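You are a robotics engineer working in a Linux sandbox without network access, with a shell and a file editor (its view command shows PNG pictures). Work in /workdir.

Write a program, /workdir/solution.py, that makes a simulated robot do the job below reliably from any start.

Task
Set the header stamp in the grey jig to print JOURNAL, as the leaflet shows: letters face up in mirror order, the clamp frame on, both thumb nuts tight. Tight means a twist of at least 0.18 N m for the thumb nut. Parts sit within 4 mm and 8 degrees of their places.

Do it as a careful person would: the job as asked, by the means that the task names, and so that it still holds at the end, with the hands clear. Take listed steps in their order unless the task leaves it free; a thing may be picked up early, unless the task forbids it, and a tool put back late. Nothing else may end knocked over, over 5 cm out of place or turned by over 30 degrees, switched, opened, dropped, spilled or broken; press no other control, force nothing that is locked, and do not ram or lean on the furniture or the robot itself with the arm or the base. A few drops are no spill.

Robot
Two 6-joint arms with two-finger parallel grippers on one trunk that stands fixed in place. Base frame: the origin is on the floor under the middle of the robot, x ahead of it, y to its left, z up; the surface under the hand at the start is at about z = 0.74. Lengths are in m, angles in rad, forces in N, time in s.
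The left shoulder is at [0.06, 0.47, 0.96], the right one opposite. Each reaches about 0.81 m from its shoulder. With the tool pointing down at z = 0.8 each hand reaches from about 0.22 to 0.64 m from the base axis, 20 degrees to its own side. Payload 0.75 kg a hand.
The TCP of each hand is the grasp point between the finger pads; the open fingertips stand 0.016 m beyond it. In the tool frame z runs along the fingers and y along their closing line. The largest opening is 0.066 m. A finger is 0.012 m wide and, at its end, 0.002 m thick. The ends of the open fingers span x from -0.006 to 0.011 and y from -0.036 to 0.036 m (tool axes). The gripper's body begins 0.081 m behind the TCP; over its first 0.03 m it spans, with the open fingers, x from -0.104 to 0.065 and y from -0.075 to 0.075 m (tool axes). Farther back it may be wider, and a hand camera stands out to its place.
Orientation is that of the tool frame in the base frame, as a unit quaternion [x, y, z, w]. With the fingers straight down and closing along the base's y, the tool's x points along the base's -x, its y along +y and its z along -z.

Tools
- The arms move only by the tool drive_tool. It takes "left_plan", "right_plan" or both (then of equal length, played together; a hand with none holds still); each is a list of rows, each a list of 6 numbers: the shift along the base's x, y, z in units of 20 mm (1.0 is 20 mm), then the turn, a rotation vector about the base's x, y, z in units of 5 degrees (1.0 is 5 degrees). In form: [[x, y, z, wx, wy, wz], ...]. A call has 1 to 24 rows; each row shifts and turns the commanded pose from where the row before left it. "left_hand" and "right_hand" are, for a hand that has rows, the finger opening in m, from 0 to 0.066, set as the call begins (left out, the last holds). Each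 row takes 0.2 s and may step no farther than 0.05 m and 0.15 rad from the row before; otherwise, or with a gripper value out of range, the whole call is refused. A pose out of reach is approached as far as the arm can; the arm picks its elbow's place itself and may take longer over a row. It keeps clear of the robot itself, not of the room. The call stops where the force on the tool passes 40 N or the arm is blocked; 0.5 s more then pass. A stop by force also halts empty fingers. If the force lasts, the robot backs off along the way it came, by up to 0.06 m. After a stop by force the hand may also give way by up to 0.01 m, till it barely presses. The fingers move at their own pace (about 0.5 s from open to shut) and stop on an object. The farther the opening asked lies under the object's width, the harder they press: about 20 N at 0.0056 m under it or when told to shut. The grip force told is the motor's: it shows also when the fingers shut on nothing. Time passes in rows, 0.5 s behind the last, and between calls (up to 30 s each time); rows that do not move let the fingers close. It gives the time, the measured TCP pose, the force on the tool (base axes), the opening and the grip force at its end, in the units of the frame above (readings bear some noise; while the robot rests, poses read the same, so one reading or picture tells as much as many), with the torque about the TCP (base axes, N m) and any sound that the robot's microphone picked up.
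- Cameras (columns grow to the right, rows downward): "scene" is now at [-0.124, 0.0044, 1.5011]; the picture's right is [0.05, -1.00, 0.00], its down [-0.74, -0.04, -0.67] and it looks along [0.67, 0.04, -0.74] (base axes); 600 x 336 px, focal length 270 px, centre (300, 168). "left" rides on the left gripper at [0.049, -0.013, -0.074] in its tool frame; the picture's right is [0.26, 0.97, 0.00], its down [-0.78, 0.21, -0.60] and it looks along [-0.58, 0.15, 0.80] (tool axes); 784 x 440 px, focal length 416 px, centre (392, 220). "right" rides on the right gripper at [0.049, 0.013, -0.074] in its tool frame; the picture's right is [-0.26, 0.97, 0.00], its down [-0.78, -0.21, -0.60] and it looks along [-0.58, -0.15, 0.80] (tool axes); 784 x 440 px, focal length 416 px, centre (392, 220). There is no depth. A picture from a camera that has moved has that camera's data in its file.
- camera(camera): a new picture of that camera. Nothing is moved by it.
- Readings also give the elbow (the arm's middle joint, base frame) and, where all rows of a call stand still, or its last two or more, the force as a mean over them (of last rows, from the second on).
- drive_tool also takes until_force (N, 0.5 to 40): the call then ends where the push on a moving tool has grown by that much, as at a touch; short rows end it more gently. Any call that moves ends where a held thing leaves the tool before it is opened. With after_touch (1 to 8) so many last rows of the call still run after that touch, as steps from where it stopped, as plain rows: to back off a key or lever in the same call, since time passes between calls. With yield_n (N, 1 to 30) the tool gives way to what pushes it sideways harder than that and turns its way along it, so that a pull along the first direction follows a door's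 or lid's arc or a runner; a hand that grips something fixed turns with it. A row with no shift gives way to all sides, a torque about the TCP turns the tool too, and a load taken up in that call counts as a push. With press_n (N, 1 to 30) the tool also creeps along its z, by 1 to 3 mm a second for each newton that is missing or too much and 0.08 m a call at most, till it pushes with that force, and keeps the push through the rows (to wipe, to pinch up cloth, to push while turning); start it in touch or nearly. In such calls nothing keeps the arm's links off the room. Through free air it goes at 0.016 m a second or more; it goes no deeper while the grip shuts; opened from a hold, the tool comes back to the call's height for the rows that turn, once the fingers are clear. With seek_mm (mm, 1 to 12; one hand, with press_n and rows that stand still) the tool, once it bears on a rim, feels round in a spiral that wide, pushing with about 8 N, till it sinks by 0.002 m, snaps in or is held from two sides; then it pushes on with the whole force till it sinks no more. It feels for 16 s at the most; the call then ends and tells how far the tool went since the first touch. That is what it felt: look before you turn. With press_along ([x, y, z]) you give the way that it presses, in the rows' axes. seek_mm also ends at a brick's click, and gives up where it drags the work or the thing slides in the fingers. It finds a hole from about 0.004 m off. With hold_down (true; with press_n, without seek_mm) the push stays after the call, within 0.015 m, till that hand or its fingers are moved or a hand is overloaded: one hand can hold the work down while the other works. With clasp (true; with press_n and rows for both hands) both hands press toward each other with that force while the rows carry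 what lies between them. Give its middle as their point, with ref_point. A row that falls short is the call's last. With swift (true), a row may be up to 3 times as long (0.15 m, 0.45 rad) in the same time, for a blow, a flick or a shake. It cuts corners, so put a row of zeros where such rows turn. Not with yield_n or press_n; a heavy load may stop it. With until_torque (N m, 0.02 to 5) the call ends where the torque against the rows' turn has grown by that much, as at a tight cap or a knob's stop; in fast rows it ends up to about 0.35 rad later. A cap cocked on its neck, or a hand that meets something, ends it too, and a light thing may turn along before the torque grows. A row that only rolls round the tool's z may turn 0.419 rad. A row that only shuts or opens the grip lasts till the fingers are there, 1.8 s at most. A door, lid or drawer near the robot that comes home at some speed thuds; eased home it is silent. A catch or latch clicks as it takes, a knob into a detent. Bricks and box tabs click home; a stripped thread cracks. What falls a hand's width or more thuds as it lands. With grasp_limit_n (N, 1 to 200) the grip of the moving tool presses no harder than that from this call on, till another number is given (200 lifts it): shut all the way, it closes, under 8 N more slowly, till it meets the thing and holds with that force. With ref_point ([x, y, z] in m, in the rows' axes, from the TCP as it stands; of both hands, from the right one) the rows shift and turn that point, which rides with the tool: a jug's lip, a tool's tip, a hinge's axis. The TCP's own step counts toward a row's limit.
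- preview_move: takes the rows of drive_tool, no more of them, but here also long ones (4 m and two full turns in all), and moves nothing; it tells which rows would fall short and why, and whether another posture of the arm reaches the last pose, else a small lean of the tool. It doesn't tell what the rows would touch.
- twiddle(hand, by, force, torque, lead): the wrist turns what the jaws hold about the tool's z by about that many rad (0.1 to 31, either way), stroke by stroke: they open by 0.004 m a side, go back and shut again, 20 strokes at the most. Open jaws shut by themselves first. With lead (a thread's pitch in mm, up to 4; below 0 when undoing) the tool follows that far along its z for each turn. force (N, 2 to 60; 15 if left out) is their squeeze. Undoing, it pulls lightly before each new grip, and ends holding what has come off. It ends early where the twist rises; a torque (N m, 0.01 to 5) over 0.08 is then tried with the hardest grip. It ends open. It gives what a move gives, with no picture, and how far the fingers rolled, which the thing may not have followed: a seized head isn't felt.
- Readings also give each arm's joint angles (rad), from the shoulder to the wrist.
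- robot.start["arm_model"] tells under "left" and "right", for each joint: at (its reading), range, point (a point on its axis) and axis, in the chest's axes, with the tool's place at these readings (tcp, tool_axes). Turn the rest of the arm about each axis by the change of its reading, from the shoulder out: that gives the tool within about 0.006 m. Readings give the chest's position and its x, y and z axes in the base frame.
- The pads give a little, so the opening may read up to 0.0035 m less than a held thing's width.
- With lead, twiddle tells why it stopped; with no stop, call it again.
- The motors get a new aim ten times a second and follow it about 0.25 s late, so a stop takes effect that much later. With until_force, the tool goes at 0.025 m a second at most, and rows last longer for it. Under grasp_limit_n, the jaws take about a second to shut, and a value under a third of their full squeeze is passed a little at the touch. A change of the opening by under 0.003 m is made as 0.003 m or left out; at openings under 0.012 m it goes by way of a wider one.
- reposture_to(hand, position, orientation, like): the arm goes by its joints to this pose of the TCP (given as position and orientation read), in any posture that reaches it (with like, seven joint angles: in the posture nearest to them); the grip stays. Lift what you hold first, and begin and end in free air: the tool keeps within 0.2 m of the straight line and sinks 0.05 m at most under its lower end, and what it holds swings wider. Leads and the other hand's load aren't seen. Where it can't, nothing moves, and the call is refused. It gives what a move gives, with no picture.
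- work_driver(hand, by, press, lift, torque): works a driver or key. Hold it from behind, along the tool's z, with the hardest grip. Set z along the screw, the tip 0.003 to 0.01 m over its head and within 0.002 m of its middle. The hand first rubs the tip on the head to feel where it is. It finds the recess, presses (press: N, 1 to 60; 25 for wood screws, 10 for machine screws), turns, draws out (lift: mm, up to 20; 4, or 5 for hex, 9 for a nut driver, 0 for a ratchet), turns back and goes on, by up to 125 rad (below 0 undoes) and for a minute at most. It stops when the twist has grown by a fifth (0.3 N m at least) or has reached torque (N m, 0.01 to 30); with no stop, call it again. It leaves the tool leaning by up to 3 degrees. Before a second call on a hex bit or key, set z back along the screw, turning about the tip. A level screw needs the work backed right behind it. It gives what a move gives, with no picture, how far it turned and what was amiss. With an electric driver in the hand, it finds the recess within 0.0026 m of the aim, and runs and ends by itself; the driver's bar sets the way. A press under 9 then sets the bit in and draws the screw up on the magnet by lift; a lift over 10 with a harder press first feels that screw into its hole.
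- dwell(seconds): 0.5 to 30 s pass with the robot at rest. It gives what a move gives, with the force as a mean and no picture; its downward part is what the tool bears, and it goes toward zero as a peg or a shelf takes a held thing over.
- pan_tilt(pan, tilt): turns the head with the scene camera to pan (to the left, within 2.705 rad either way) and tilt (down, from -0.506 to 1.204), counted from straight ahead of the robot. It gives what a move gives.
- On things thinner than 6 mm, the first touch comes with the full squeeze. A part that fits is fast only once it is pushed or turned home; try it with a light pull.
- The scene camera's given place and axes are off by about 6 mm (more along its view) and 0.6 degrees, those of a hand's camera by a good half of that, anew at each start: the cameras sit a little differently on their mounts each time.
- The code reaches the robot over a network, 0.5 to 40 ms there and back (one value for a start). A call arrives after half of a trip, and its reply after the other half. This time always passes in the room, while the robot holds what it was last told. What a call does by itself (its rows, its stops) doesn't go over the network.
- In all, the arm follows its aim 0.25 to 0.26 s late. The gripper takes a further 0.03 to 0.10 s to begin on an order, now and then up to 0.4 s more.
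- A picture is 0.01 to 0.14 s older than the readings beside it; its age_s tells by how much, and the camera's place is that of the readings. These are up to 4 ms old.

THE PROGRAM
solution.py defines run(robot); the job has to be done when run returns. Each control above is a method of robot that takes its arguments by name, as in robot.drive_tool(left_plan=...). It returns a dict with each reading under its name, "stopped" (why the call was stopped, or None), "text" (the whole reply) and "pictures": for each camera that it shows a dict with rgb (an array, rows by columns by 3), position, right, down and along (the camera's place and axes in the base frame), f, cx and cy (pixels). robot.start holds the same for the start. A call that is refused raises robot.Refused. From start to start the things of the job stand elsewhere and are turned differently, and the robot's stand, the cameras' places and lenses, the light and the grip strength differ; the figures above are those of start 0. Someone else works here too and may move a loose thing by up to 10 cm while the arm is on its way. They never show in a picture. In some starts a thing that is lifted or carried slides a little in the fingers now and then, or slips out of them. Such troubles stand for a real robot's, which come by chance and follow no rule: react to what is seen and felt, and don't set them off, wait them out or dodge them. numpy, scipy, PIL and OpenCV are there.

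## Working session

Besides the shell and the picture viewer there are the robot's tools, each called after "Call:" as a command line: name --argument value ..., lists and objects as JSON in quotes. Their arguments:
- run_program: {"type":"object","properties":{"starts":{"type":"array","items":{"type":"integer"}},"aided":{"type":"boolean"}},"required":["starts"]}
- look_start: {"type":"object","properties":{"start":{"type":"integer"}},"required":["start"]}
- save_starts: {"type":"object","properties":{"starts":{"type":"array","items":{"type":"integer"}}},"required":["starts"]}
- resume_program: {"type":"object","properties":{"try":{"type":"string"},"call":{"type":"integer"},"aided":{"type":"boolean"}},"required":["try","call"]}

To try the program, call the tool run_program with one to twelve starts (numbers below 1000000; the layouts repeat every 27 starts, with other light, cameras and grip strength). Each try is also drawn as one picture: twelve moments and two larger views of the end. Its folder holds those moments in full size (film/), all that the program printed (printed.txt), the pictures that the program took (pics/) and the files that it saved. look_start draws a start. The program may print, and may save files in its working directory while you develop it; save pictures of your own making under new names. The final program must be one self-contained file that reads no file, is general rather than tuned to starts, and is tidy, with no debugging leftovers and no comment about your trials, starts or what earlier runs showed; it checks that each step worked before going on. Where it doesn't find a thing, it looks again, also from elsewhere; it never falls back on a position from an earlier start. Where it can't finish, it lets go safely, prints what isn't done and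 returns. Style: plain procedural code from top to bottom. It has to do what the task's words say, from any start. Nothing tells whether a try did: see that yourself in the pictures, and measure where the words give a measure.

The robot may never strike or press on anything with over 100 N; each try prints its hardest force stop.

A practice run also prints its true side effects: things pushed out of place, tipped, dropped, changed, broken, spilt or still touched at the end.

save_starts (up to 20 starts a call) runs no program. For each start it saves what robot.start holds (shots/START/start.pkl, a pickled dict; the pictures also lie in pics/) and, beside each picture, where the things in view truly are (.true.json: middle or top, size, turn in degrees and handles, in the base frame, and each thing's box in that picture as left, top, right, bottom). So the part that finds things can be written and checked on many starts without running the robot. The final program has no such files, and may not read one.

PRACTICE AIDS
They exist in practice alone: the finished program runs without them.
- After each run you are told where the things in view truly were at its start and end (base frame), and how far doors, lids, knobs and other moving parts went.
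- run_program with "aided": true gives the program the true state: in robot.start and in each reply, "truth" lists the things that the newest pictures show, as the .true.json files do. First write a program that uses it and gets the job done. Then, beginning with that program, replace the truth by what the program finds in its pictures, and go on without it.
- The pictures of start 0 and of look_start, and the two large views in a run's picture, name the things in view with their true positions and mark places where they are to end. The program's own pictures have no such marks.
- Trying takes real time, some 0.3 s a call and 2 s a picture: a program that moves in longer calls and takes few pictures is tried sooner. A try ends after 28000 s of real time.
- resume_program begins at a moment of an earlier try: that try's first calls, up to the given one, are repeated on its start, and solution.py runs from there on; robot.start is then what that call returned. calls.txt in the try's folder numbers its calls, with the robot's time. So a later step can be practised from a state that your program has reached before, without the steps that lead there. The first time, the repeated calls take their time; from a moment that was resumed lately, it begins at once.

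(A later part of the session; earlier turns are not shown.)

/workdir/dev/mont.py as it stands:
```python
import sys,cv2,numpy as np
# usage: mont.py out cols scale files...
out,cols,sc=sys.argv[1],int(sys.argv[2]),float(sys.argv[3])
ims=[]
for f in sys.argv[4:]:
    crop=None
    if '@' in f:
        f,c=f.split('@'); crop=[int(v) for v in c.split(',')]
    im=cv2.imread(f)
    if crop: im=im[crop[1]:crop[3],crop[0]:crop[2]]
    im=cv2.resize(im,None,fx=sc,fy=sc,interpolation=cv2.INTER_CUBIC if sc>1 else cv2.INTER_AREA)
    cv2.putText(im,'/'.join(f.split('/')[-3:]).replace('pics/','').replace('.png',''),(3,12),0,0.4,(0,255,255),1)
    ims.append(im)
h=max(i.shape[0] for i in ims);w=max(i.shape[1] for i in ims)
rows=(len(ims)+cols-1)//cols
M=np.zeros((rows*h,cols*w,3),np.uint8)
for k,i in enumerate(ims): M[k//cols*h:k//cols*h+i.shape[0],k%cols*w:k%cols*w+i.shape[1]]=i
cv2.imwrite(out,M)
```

View /workdir/v/a.png

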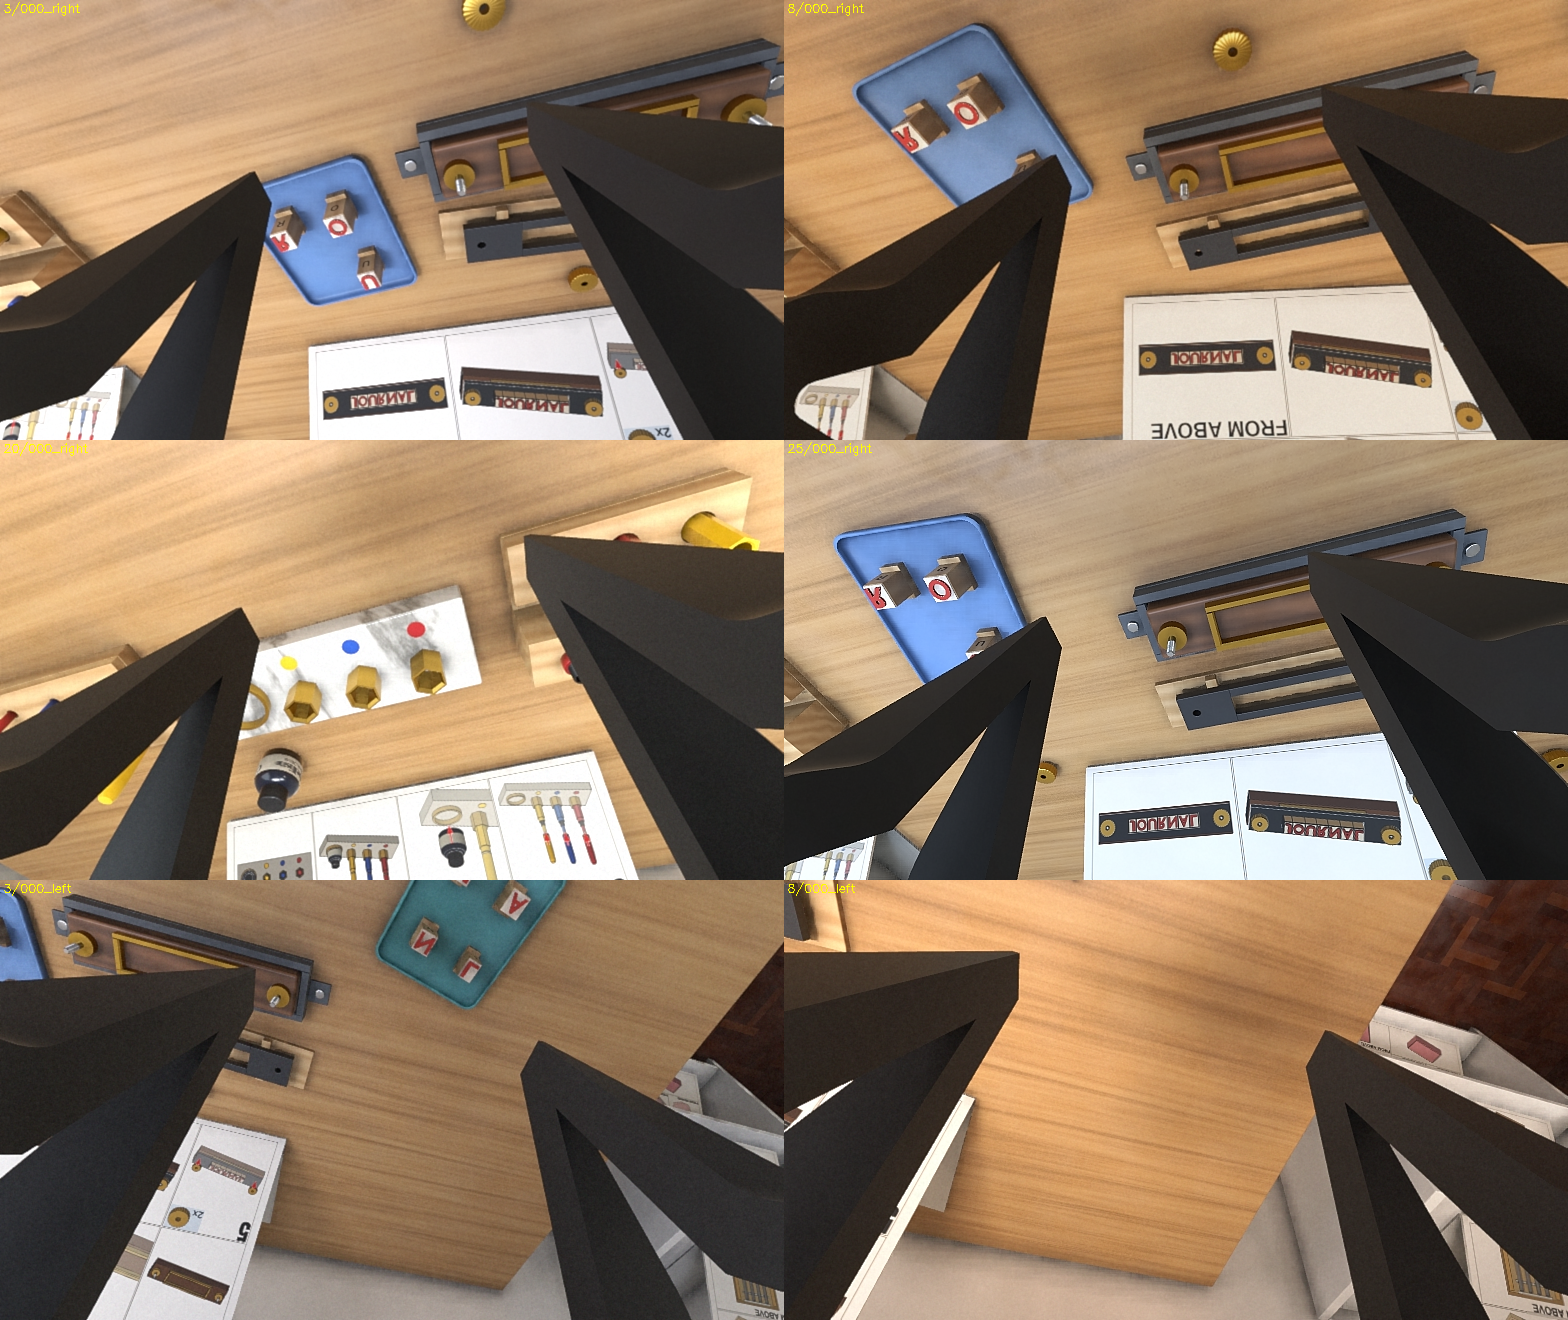

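View /workdir/v/b.png

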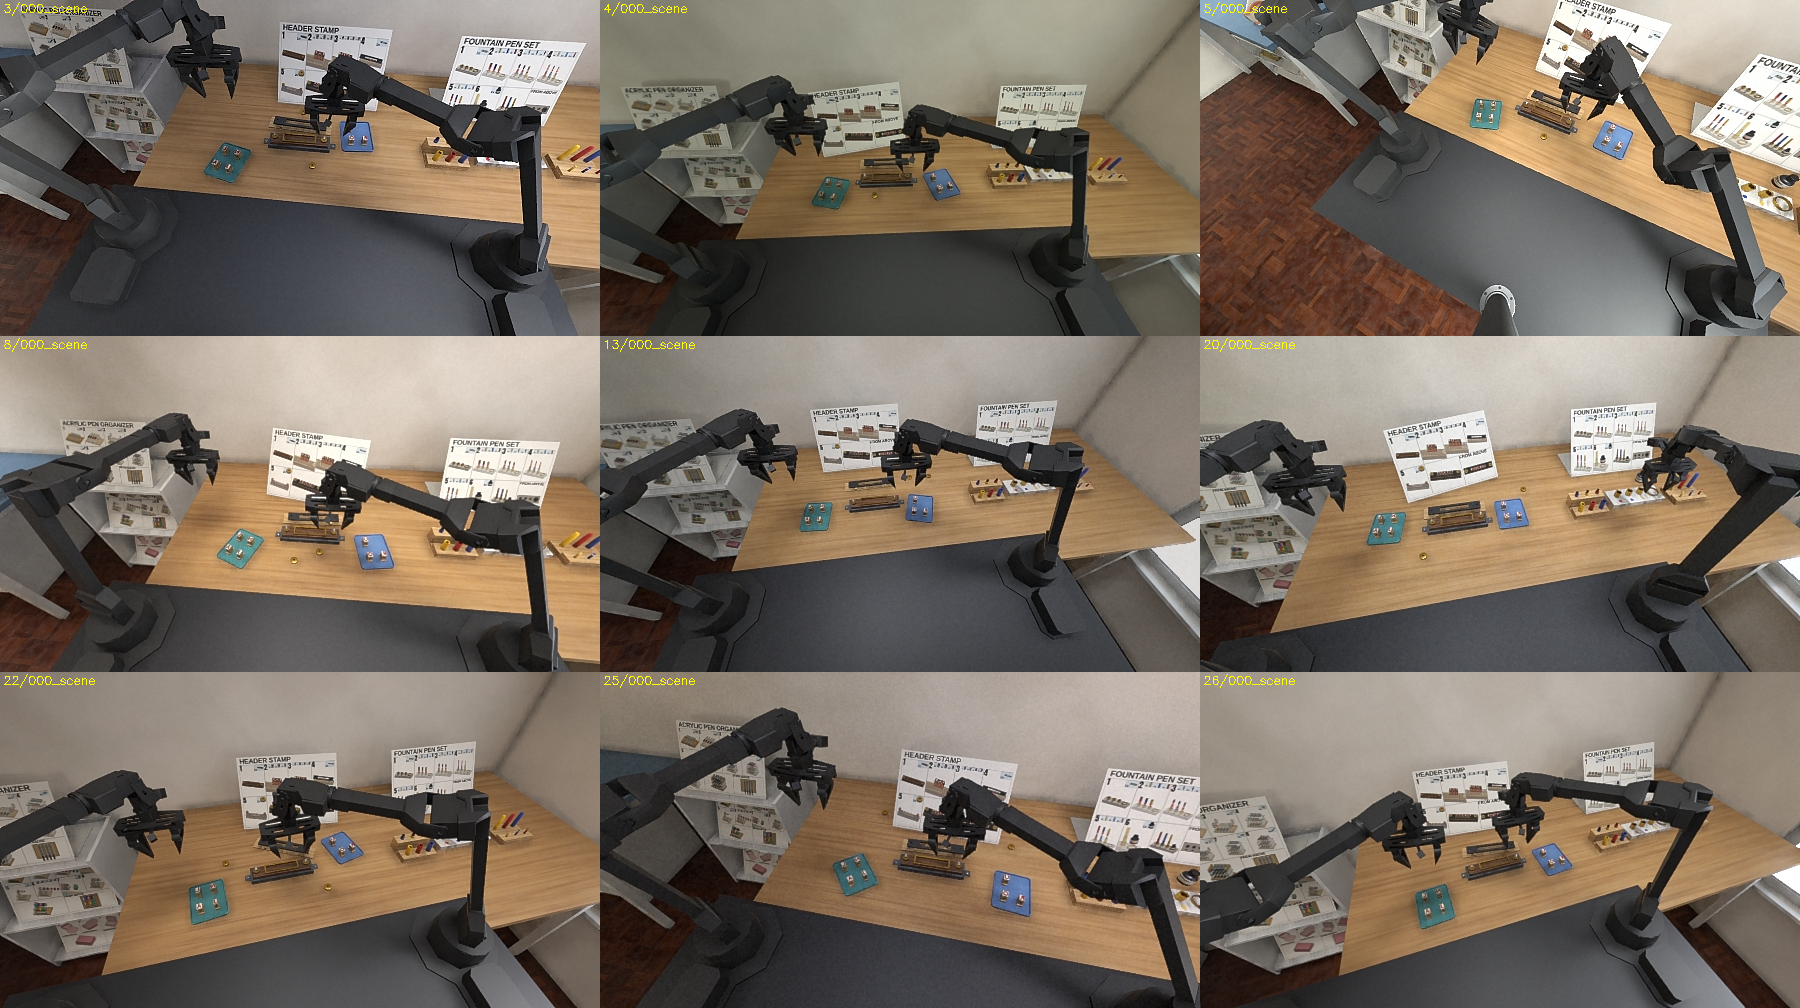

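```bash
cd /workdir; cat > dev/base.py <<'E'
import numpy as np, cv2, pickle, json
from scipy.spatial.transform import Rotation as Rot
DOWN=Rot.from_quat([0,1,0,0]).as_matrix()
def Rz(a): return Rot.from_euler('z',a,degrees=True).as_matrix()
def Ry(a): return Rot.from_euler('y',a,degrees=True).as_matrix()
def Rx(a): return Rot.from_euler('x',a,degrees=True).as_matrix()
S={}
LOG=[]
def pose(h):
    r=S['r']; return np.array(r[h+'_position']),Rot.from_quat(r[h+'_orientation']).as_matrix()
def keep(r,tag=''):
    S['r']=r
    LOG.append((tag,{k:(v if k!='pictures' else {c:dict(p) for c,p in v.items()}) for k,v in r.items()}))
    return r
def show(h,tag=''):
    r=S['r'];p,R=pose(h)
    print(tag,'t',r['t'],p,np.round(Rot.from_matrix(R@DOWN.T).as_rotvec(degrees=True),2),'F',r[h+'_ft_force'],'T',r[h+'_wrist_torque'],'gap',r[h+'_finger_gap'],r[h+'_grasp_force'],'stop',r['stopped'],list(r.get('pictures',{})))
def go(robot,h,p,R,step=0.03,extra=0,**kw):
    p0,R0=pose(h)
    d=np.array(p)-p0; w=Rot.from_matrix(R@R0.T).as_rotvec()
    n=int(max(1,np.ceil(np.linalg.norm(d)/step),np.ceil(np.linalg.norm(w)/0.14)))
    row=list(d/n/0.02)+list(np.degrees(w)/n/5)
    rows=[row]*n+[[0]*6]*extra
    while rows:
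        keep(robot.drive_tool(**{h+'_plan':rows[:24]},**kw),'go'); rows=rows[24:]
    return S['r']
def pic(robot,c,tag=''):
    r=robot.camera(camera=c); LOG.append(('pic '+tag,dict(r,last=S['r']))); return r
def save():
    pickle.dump(LOG,open('log.pkl','wb'))
E
cat > dev/e1.py <<'E'
def run(robot):
    keep(robot.start)
    print(robot.start['truth'])
    h='right'
    r=go(robot,'left',[0.3,0.4,1.0],DOWN); show('left'); print(r['text']); print(r.keys())
    r=go(robot,h,[0.55,0.0,0.92],Ry(-40)@DOWN); show(h); r=pic(robot,h); print(r['text'], r.keys())
    r=go(robot,h,[0.62,-0.05,0.92],Ry(-40)@DOWN,right_hand=0.0); show(h); pic(robot,h)
    r=go(robot,h,[0.62,0.05,0.92],Ry(-40)@DOWN); show(h); pic(robot,h)
    r=go(robot,h,[0.62,0.05,0.84],Ry(-40)@DOWN,right_hand=0.066); show(h); pic(robot,h)
    r=go(robot,h,[0.46,-0.03,0.86],DOWN); show(h); pic(robot,h)
    r=go(robot,h,[0.42,-0.03,0.83],DOWN); show(h); pic(robot,h)
    r=go(robot,h,[0.42,-0.11,0.83],DOWN); show(h); pic(robot,h)
    r=go(robot,h,[0.55,-0.03,0.82],DOWN); show(h); pic(robot,h)
    r=go(robot,h,[0.38,-0.24,0.82],DOWN); show(h); pic(robot,h)
    r=go(robot,h,[0.38,-0.24,0.82],Rz(90)@DOWN); show(h); pic(robot,h)
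    r=go(robot,h,[0.38,-0.163,0.78],Rz(90)@DOWN); show(h); pic(robot,h)
    r=go(robot,h,[0.465,-0.12,0.83],Rz(90)@DOWN); show(h); pic(robot,h)
    r=go(robot,h,[0.465,-0.06,0.83],Rz(90)@DOWN); show(h); pic(robot,h)
    r=go(robot,h,[0.3,-0.3,0.95],DOWN); show(h)
    pic(robot,'scene')
    h='left'
    r=go(robot,h,[0.38,0.17,0.83],DOWN); show(h); pic(robot,h)
    r=go(robot,h,[0.41,0.23,0.83],Rz(-90)@DOWN); show(h); pic(robot,h)
    for k in range(3):
        keep(robot.drive_tool(left_plan=[[0]*6])); show(h)
    save()
E
cat dev/base.py dev/e1.py > solution.py
```

```text
(no output)
```

Call:
run_program --starts '[0]' --aided true

```text
start 0: the program ran to its end; ended at 34 s after 36 calls; force stops 0; side effects: none; picture: runs/004_start0/film.png
truly, at the start (base frame, m): letter block middle [0.38, 0.144, 0.76], turned -86.0 degrees; letter block middle [0.395, -0.24, 0.76], turned -95.0 degrees; letter block middle [0.461, -0.245, 0.76], turned -95.0 degrees; letter block middle [0.391, -0.29, 0.76], turned -95.0 degrees; letter block middle [0.446, 0.148, 0.76], turned -86.0 degrees; letter block middle [0.377, 0.194, 0.76], turned -86.0 degrees; letter block middle [0.443, 0.198, 0.76], turned -86.0 degrees; clamp frame middle [0.584, -0.006, 0.758], turned -90.0 degrees; thumb nut middle [0.606, 0.24, 0.746], turned 144.0 degrees; thumb nut middle [0.385, -0.163, 0.746], turned -84.0 degrees; teal type tray middle [0.412, 0.171, 0.745], turned -86.0 degrees; header stamp block middle [0.465, -0.03, 0.772], turned -90.0 degrees; blue type tray middle [0.426, -0.267, 0.745], turned -95.0 degrees; frame rest middle [0.584, -0.006, 0.747], turned -90.0 degrees
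truly, at the end (base frame, m): letter block middle [0.38, 0.144, 0.76], turned -86.0 degrees; letter block middle [0.395, -0.24, 0.76], turned -95.0 degrees; letter block middle [0.461, -0.245, 0.76], turned -95.0 degrees; letter block middle [0.391, -0.29, 0.76], turned -95.0 degrees; letter block middle [0.446, 0.148, 0.76], turned -86.0 degrees; letter block middle [0.377, 0.194, 0.76], turned -86.0 degrees; letter block middle [0.443, 0.198, 0.76], turned -86.0 degrees; clamp frame middle [0.584, -0.006, 0.758], turned -90.0 degrees; thumb nut middle [0.385, -0.163, 0.746], turned -84.0 degrees; teal type tray middle [0.412, 0.171, 0.745], turned -86.0 degrees; blue type tray middle [0.426, -0.267, 0.745], turned -95.0 degrees; header stamp block middle [0.465, -0.03, 0.772], turned -90.0 degrees; frame rest middle [0.584, -0.006, 0.747], turned -90.0 degrees; fountain pen cap middle [0.428, -0.52, 0.777], turned -90.0 degrees; fountain pen cap middle [0.428, -0.565, 0.777], turned -90.0 degrees; nib section middle [0.485, -0.565, 0.784], turned 90.0 degrees
tool's z of", 'chest position', 'chest axes', 'head pan, tilt', 'truth', 'pictures'])
 t 4.7 [ 5.426e-01 -9.000e-04  9.177e-01] [  0.47 -39.52   0.47] F [-10.6, -15.4, -0.9] T [0.09, 0.01, 0.0] gap 0.066 0.1 stop None []
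taken dict_keys(['stopped', 'text', 'taken', 'truth', 'pictures'])
 t 6.0 [ 0.596  -0.0357  0.919 ] [  0.12 -39.99   0.12] F [-0.6, -1.5, 3.2] T [-0.12, 0.0, -0.08] gap 0.0 15.6 stop None []
 t 6.8 [ 0.5945 -0.0337  0.9182] [  0.12 -39.99   0.35] F [-1.2, -1.5, 2.4] T [0.03, 0.09, 0.01] gap 0.0 16.0 stop None []
 t 8.1 [ 0.5942 -0.0325  0.918 ] [  0.12 -40.13   0.35] F [-0.1, -0.8, 2.3] T [-0.06, 0.18, -0.05] gap 0.066 0.0 stop None []
 t 10.1 [ 0.4579 -0.0317  0.8535] [-0.8   0.46 -0.11] F [-6.6, -6.0, -2.1] T [0.07, -0.2, 0.02] gap 0.066 0.1 stop None []
 t 11.0 [ 0.4191 -0.0292  0.8233] [-0.69  0.46  0.  ] F [13.0, 15.1, -2.9] T [-0.06, 0.1, 0.06] gap 0.066 0.0 stop None []
 t 12.2 [ 0.4212 -0.109   0.833 ] [ 0.23 -0.11 -0.34] F [10.6, 9.8, -2.6] T [-0.15, 0.07, 0.0] gap 0.066 0.1 stop None []
 t 13.7 [ 0.5038 -0.0594  0.8294] [ 0.8  -0.69 -0.23] F [-6.4, -6.3, 1.1] T [-0.03, -0.08, -0.05] gap 0.066 0.1 stop None []
 t 16.0 [ 0.3773 -0.2377  0.8219] [0.23 0.23 0.11] F [6.9, 6.1, -3.8] T [-0.09, 0.12, 0.0] gap 0.066 0.0 stop None []
 t 19.0 [ 0.381  -0.2413  0.8268] [ 1.91  0.89 89.99] F [-3.6, -2.2, 1.6] T [0.01, 0.15, -0.03] gap 0.066 0.1 stop None []
 t 20.4 [ 0.3811 -0.1652  0.7786] [ 0.13  0.51 90.08] F [-5.3, -5.8, 2.5] T [-0.11, 0.19, -0.06] gap 0.066 0.0 stop None []
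 t 21.9 [ 0.4633 -0.1181  0.8283] [-0.13 -0.13 89.92] F [-9.0, -7.9, 1.2] T [0.16, -0.04, -0.07] gap 0.066 0.1 stop None []
 t 22.9 [ 0.4658 -0.0612  0.8281] [-0.13  0.13 90.4 ] F [-11.4, -11.0, 0.0] T [0.09, -0.06, 0.02] gap 0.066 0.1 stop None []
 t 25.8 [ 0.3039 -0.2948  0.9512] [-1.49 -0.23  0.11] F [6.3, 4.1, -1.2] T [0.17, -0.15, -0.04] gap 0.066 0.1 stop None []
 t 28.4 [0.3738 0.1747 0.8286] [0.46 0.34 0.11] F [-6.2, 5.4, 1.5] T [0.16, 0.29, 0.03] gap 0.066 0.1 stop None []
 t 31.6 [0.4114 0.2271 0.827 ] [ -2.04   1.15 -90.15] F [1.2, -0.7, -1.1] T [-0.21, -0.23, 0.04] gap 0.066 0.0 stop None []
 t 32.4 [0.4115 0.2275 0.8271] [ -1.91   1.15 -90.15] F [2.6, -1.8, -1.0] T [-0.18, -0.22, 0.02] gap 0.066 0.0 stop None []
 t 33.2 [0.4115 0.2275 0.8271] [ -1.91   1.15 -90.15] F [1.9, -1.2, -1.7] T [-0.18, -0.22, 0.04] gap 0.066 0.1 stop None []
 t 33.9 [0.4114 0.2275 0.8271] [ -1.78   1.15 -90.15] F [2.7, -1.2, -1.3] T [-0.2, -0.2, 0.04] gap 0.066 0.0 stop None []
```

```bash
cd /workdir; ls runs/004_start0 runs/004_start0/*/; head -c 5000 runs/004_start0/printed.txt | cut -c1-700; head -20 runs/004_start0/calls.txt | cut -c1-300
```

```text
runs/004_start0:
calls.txt
film
film.png
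log.pkl
pics
printed.txt
solution.py

runs/004_start0/film/:
00_0s.png
01_6s.png
02_6s.png
03_11s.png
04_16s.png
05_16s.png
06_22s.png
07_22s.png
08_26s.png
09_32s.png
10_32s.png
11_34s.png

runs/004_start0/pics/:
000_left.json
000_left.png
000_right.json
000_right.png
000_scene.json
000_scene.png
003_right.json
003_right.png
006_right.json
006_right.png
008_right.json
008_right.png
010_right.json
010_right.png
012_right.json
012_right.png
015_right.json
015_right.png
017_right.json
017_right.png
019_right.json
019_right.png
021_right.json
021_right.png
024_right.json
024_right.png
026_right.json
026_right.png
029_right.json
029_right.png
031_right.json
031_right.png
033_scene.json
033_scene.png
035_left.json
035_left.png
038_left.json
038_left.png
[{'name': 'letter block', 'centre': [0.38, 0.144, 0.76], 'size': [0.012, 0.028, 0.033], 'yaw': -86.0, 'tilt': 0, 'foot_top_z': [0.744, 0.777]}, {'name': 'letter block', 'centre': [0.395, -0.24, 0.76], 'size': [0.018, 0.028, 0.033], 'yaw': -95.0, 'tilt': 0, 'foot_top_z': [0.744, 0.777]}, {'name': 'letter block', 'centre': [0.461, -0.245, 0.76], 'size': [0.016, 0.028, 0.033], 'yaw': -95.0, 'tilt': 0, 'foot_top_z': [0.744, 0.777]}, {'name': 'letter block', 'centre': [0.391, -0.29, 0.76], 'size': [0.016, 0.028, 0.033], 'yaw': -95.0, 'tilt': 0, 'foot_top_z': [0.744, 0.777]}, {'name': 'letter block', 'centre': [0.446, 0.148, 0.76], 'size': [0.017, 0.028, 0.033], 'yaw': -86.0, 'tilt': 0, 'foot_top_
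 t 1.8 [0.3022 0.4001 1.003 ] [-0.11  0.23  0.11] F [6.2, -2.1, 2.7] T [0.16, 0.21, 0.0] gap 0.066 0.0 stop None []
t: 1.8
left_position: [0.3022, 0.4001, 1.003]
left_orientation: [-0.001, 1.0, -0.001, -0.002]
left_ft_force: [6.2, -2.1, 2.7]
left_wrist_torque: [0.16, 0.21, 0.0]
left_finger_gap: 0.066
left_grasp_force: 0.0
left_joint angles: [0.279, -0.332, 0.0, 2.105, 0.002, 1.372, 0.279]
left_elbow: [0.02, 0.4811, 1.263]
right_position: [0.2764, -0.0823, 1.0595]
right_orientation: [-0.003, 1.0, -0.007, -0.005]
right_ft_force: [-0.2, -0.4, -0.8]
right_wrist_torque: [0.05, -0.16, 0.02]
right_finger_gap: 0.066
right_grasp_force: 0.1
right_joint angles: [1.061, 0.312, 0.0, 1.152, 0.002, 1.695, 1.056]
right_elbow: [0.133, -0.3399, 1.227]
left joints allow a turn about the tool's z of: [3.316, -2.793]
chest position: [-0.0, 0.0001, 0.96]
chest axes: [[1.0, 0.0, 0.0], [0.0, 1.0, 0.0], [0.0, 0.0, 1.0]]
head pan, tilt: [0.054, 0.831]
dict_keys(['stopped', 'text', 't', 'left_position', 'left_orientation', 'left_ft_force', 'left_wrist_torque', 'left_finger_gap', 'left_grasp_force', 'left_joint angles', 'left_elbow', 'right_position', 'right_orientation', 'right_ft_force', 'right_wrist_torque', 'right_finger_gap', 'right_grasp_force', 'right_joint angles', 'right_elbow', "left joints allow a turn about the tool's z of", 'chest position', 'chest axes', 'head pan, tilt', 'truth', 'pictures'])
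 t 4.7 [ 5.426e-01 -9.000e-04  9.177e-01] [  0.47 -39.52   0.47] F [-10.6, -15.4, -0.9] T [0.09, 0.01, 0.0] gap 0.066 0.1 stop None []
taken dict_keys(['stopped', 'text', 'taken', 'truth', 'pictures'])
 t 6.0 [ 0.596  -0.0357  0.919 ] [  0.12 -39.99   0.12] F [-0.6, -1.5, 3.2] T [-0.12, 0.0, -0.08] gap 0.0 15.6 stop None []
 t 6.8 [ 0.5945 -0.0337  0.9182] [  0.12 -39.99   0.35] F [-1.2, -1.5, 2.4] T [0.03, 0.09, 0.01] gap 0.0 16.0 stop None []
 t 8.1 [ 0.5942 -0.0325  0.918 ] [  0.12 -40.13   0.35] F [-0.1, -0.8, 2.3] T [-0.06, 0.18, -0.05] gap 0.066 0.0 stop None []
 t 10.1 [ 0.4579 -0.0317  0.8535] [-0.8   0.46 -0.11] F [-6.6, -6.0, -2.1] T [0.07, -0.2, 0.02] gap 0.066 0.1 stop None []
 t 11.0 [ 0.4191 -0.0292  0.8233] [-0.69  0.46  0.  ] F [13.0, 15.1, -2.9] T [-0.06, 0.1, 0.06] gap 0.066 0.0 stop None []
 t 12.2 [ 0.4212 -0.109   0.833 ] [ 0.23 -0.11 -0.34] F [10.6, 9.8, -2.6] T [-0.15, 0.07, 0.0] gap 0.066 0.1 stop None []
 t 13.7 [ 0.5038 -0.0594  0.8294] [ 0.8  -0.69 -0.23] F [-6.4, -6.3, 1.1] T [-0.03, -0.08, -0.05] gap 0.066 0.1 stop None []
 t 16.0 [ 0.3773 -0.2377  0.8219] [0.23 0.23 0.11] F [6.9, 6.1, -3.8] T [-0.09, 0.12, 0.0] gap 0.066 0.0 stop None []
 t 19.0 [ 0.381  -0.2413  0.8268] [ 1.91  0.89 89.99] F [-3.6, -2.2, 1.6] T [0.01, 0.15, -0.03] gap 0.066 0.1 stop None []
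 t 20.4 [ 0.3811 -0.1652  0.7786] [ 0.13  0.51 90.08] F [-5.3, -5.8, 2.5] T [-0.11, 0.19, -0.06] gap 0.066 0.0 stop None []
 t 21.9 [ 0.4633 -0.1181  0.8283] [-0.13 -0.13 89.92] F [-9.0, -7.9, 1.2] T [0.16, -0.04, -0.07] gap 0.066 0.1 stop None []
 t 22.9 [ 0.4658 -0.061
1 1.8 s drive_tool
2 4.7 s drive_tool
3 4.8 s camera
4 6.0 s drive_tool
5 6.0 s camera
6 6.8 s drive_tool
7 6.8 s camera
8 8.1 s drive_tool
9 8.1 s camera
10 10.1 s drive_tool
11 10.1 s camera
12 11.0 s drive_tool
13 11.1 s camera
14 12.2 s drive_tool
15 12.3 s camera
16 13.7 s drive_tool
17 13.7 s camera
18 16.0 s drive_tool
19 16.1 s camera
20 19.0 s drive_tool
```

View /workdir/runs/004_start0/film.png

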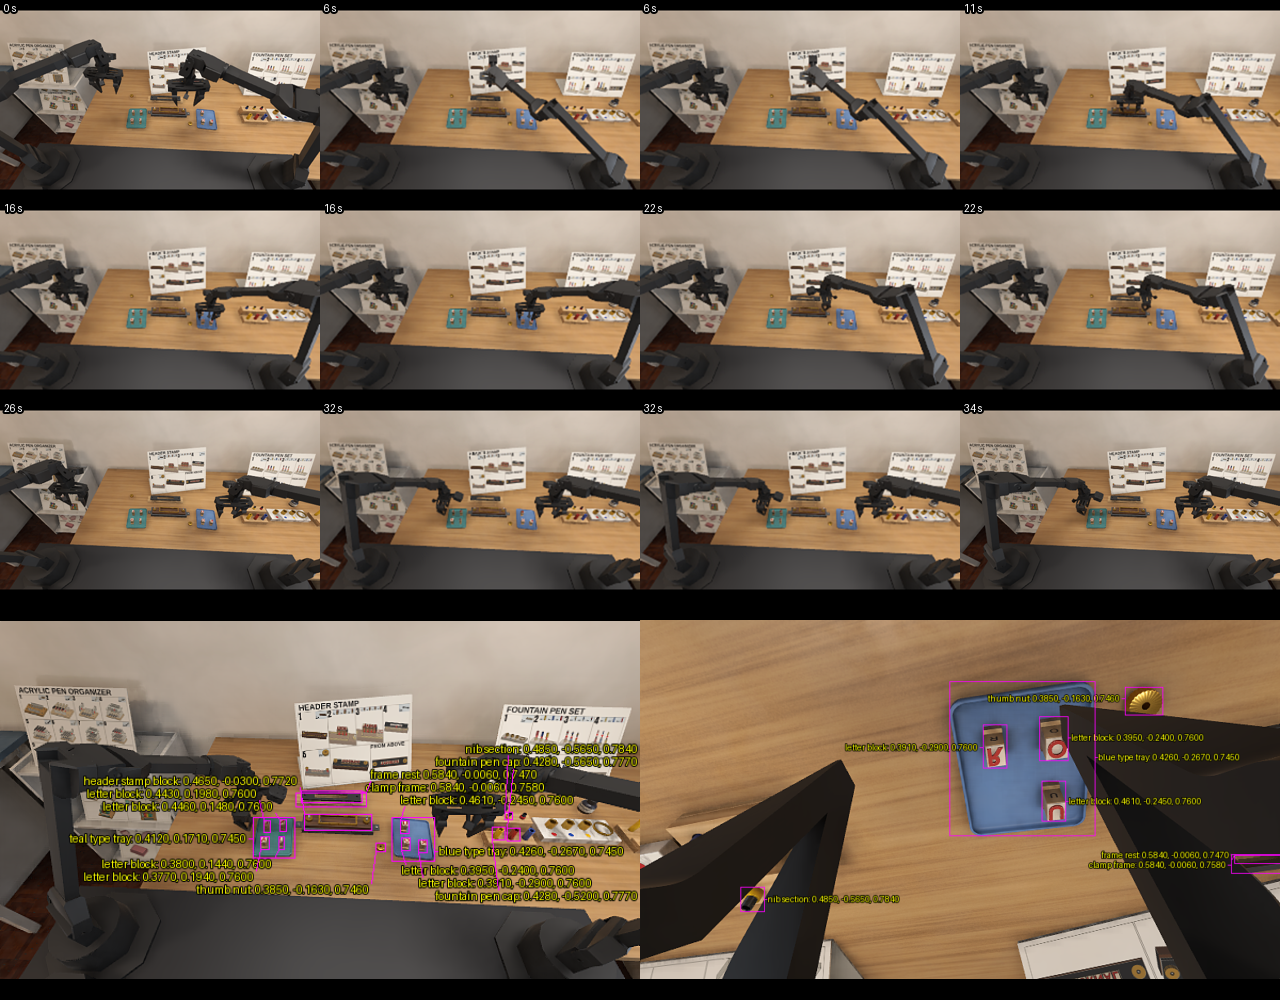

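```bash
cd /workdir; python3 -c "
import pickle
L=pickle.load(open('runs/004_start0/log.pkl','rb'))
for tag,r in L:
    if r.get('t') in (6.0,6.8,13.7): print(r['text']);print()
"; python3 - <<'E'
import cv2,numpy as np
ims=[cv2.rotate(cv2.imread(f'/workdir/runs/004_start0/pics/{n:03d}_right.png'),cv2.ROTATE_180) for n in (3,6,8,10)]
cv2.imwrite('/workdir/v/a.png',np.vstack([np.hstack(ims[:2]),np.hstack(ims[2:])]))
E
python3 dev/mont.py v/b.png 2 1 runs/004_start0/pics/0{12,15,17,19,21,24}_right.png;  python3 dev/mont.py v/c.png 2 1 runs/004_start0/pics/0{26,29,31}_right.png runs/004_start0/pics/0{35,38}_left.png
```

```text
t: 6.0
left_position: [0.3013, 0.4003, 1.0023]
left_orientation: [-0.001, 1.0, -0.001, -0.002]
left_ft_force: [6.1, -2.8, 2.1]
left_wrist_torque: [0.11, 0.2, 0.02]
left_finger_gap: 0.066
left_grasp_force: 0.0
left_joint angles: [0.279, -0.333, 0.0, 2.108, 0.003, 1.37, 0.279]
left_elbow: [0.02, 0.4811, 1.263]
right_position: [0.596, -0.0357, 0.919]
right_orientation: [-0.001, 0.94, 0.001, 0.342]
right_ft_force: [-0.6, -1.5, 3.2]
right_wrist_torque: [-0.12, 0.0, -0.08]
right_finger_gap: 0.0
right_grasp_force: 15.6
right_joint angles: [0.817, 1.176, 0.0, 0.222, -0.511, 1.264, 0.85]
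right_elbow: [0.265, -0.251, 1.02]
right hand out of reach, approached as far as the arm can: row 3 (row 3: joint 2 at its end (1 is at the shoulder); short by 0.013 m and 0.0 rad)
right joints allow a turn about the tool's z of: [2.094, -3.84]
chest position: [-0.0, 0.0001, 0.96]
chest axes: [[1.0, 0.0, 0.0], [0.0, 1.0, 0.0], [0.0, 0.0, 1.0]]
head pan, tilt: [0.054, 0.831]

t: 6.8
left_position: [0.3012, 0.4003, 1.0022]
left_orientation: [-0.001, 1.0, -0.001, -0.002]
left_ft_force: [5.4, -2.2, 2.2]
left_wrist_torque: [0.14, 0.19, 0.02]
left_finger_gap: 0.066
left_grasp_force: 0.1
left_joint angles: [0.279, -0.333, 0.0, 2.108, 0.003, 1.37, 0.279]
left_elbow: [0.02, 0.4821, 1.2629]
right_position: [0.5945, -0.0337, 0.9182]
right_orientation: [-0.003, 0.94, 0.001, 0.342]
right_ft_force: [-1.2, -1.5, 2.4]
right_wrist_torque: [0.03, 0.09, 0.01]
right_finger_gap: 0.0
right_grasp_force: 16.0
right_joint angles: [0.82, 1.176, 0.0, 0.223, -0.511, 1.262, 0.85]
right_elbow: [0.265, -0.251, 1.02]
right hand out of reach, approached as far as the arm can: row 1 (row 1: joint 2 at its end (1 is at the shoulder); short by 0.028 m and 0.0 rad)
right joints allow a turn about the tool's z of: [2.094, -3.84]
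chest position: [-0.0, 0.0001, 0.96]
chest axes: [[1.0, 0.0, 0.0], [0.0, 1.0, 0.0], [0.0, 0.0, 1.0]]
head pan, tilt: [0.054, 0.831]

t: 13.7
left_position: [0.3011, 0.4003, 1.002]
left_orientation: [-0.001, 1.0, -0.001, -0.002]
left_ft_force: [4.5, -1.4, 1.3]
left_wrist_torque: [0.07, 0.1, 0.02]
left_finger_gap: 0.066
left_grasp_force: 0.0
left_joint angles: [0.278, -0.335, 0.0, 2.112, 0.003, 1.368, 0.279]
left_elbow: [0.019, 0.482, 1.263]
right_position: [0.5038, -0.0594, 0.8294]
right_orientation: [0.002, 1.0, 0.007, 0.006]
right_ft_force: [-6.4, -6.3, 1.1]
right_wrist_torque: [-0.03, -0.08, -0.05]
right_finger_gap: 0.066
right_grasp_force: 0.1
right_joint angles: [0.745, 1.211, 0.0, 0.297, 0.003, 1.618, 0.749]
right_elbow: [0.282, -0.265, 1.01]
right hand out of reach, approached as far as the arm can: row 4 (row 4: joint 2 at its end (1 is at the shoulder); short by 0.003 m and 0.0 rad)
right joints allow a turn about the tool's z of: [2.269, -3.665]
chest position: [-0.0, 0.0001, 0.96]
chest axes: [[1.0, 0.0, 0.0], [0.0, 1.0, 0.0], [0.0, 0.0, 1.0]]
head pan, tilt: [0.054, 0.831]
```

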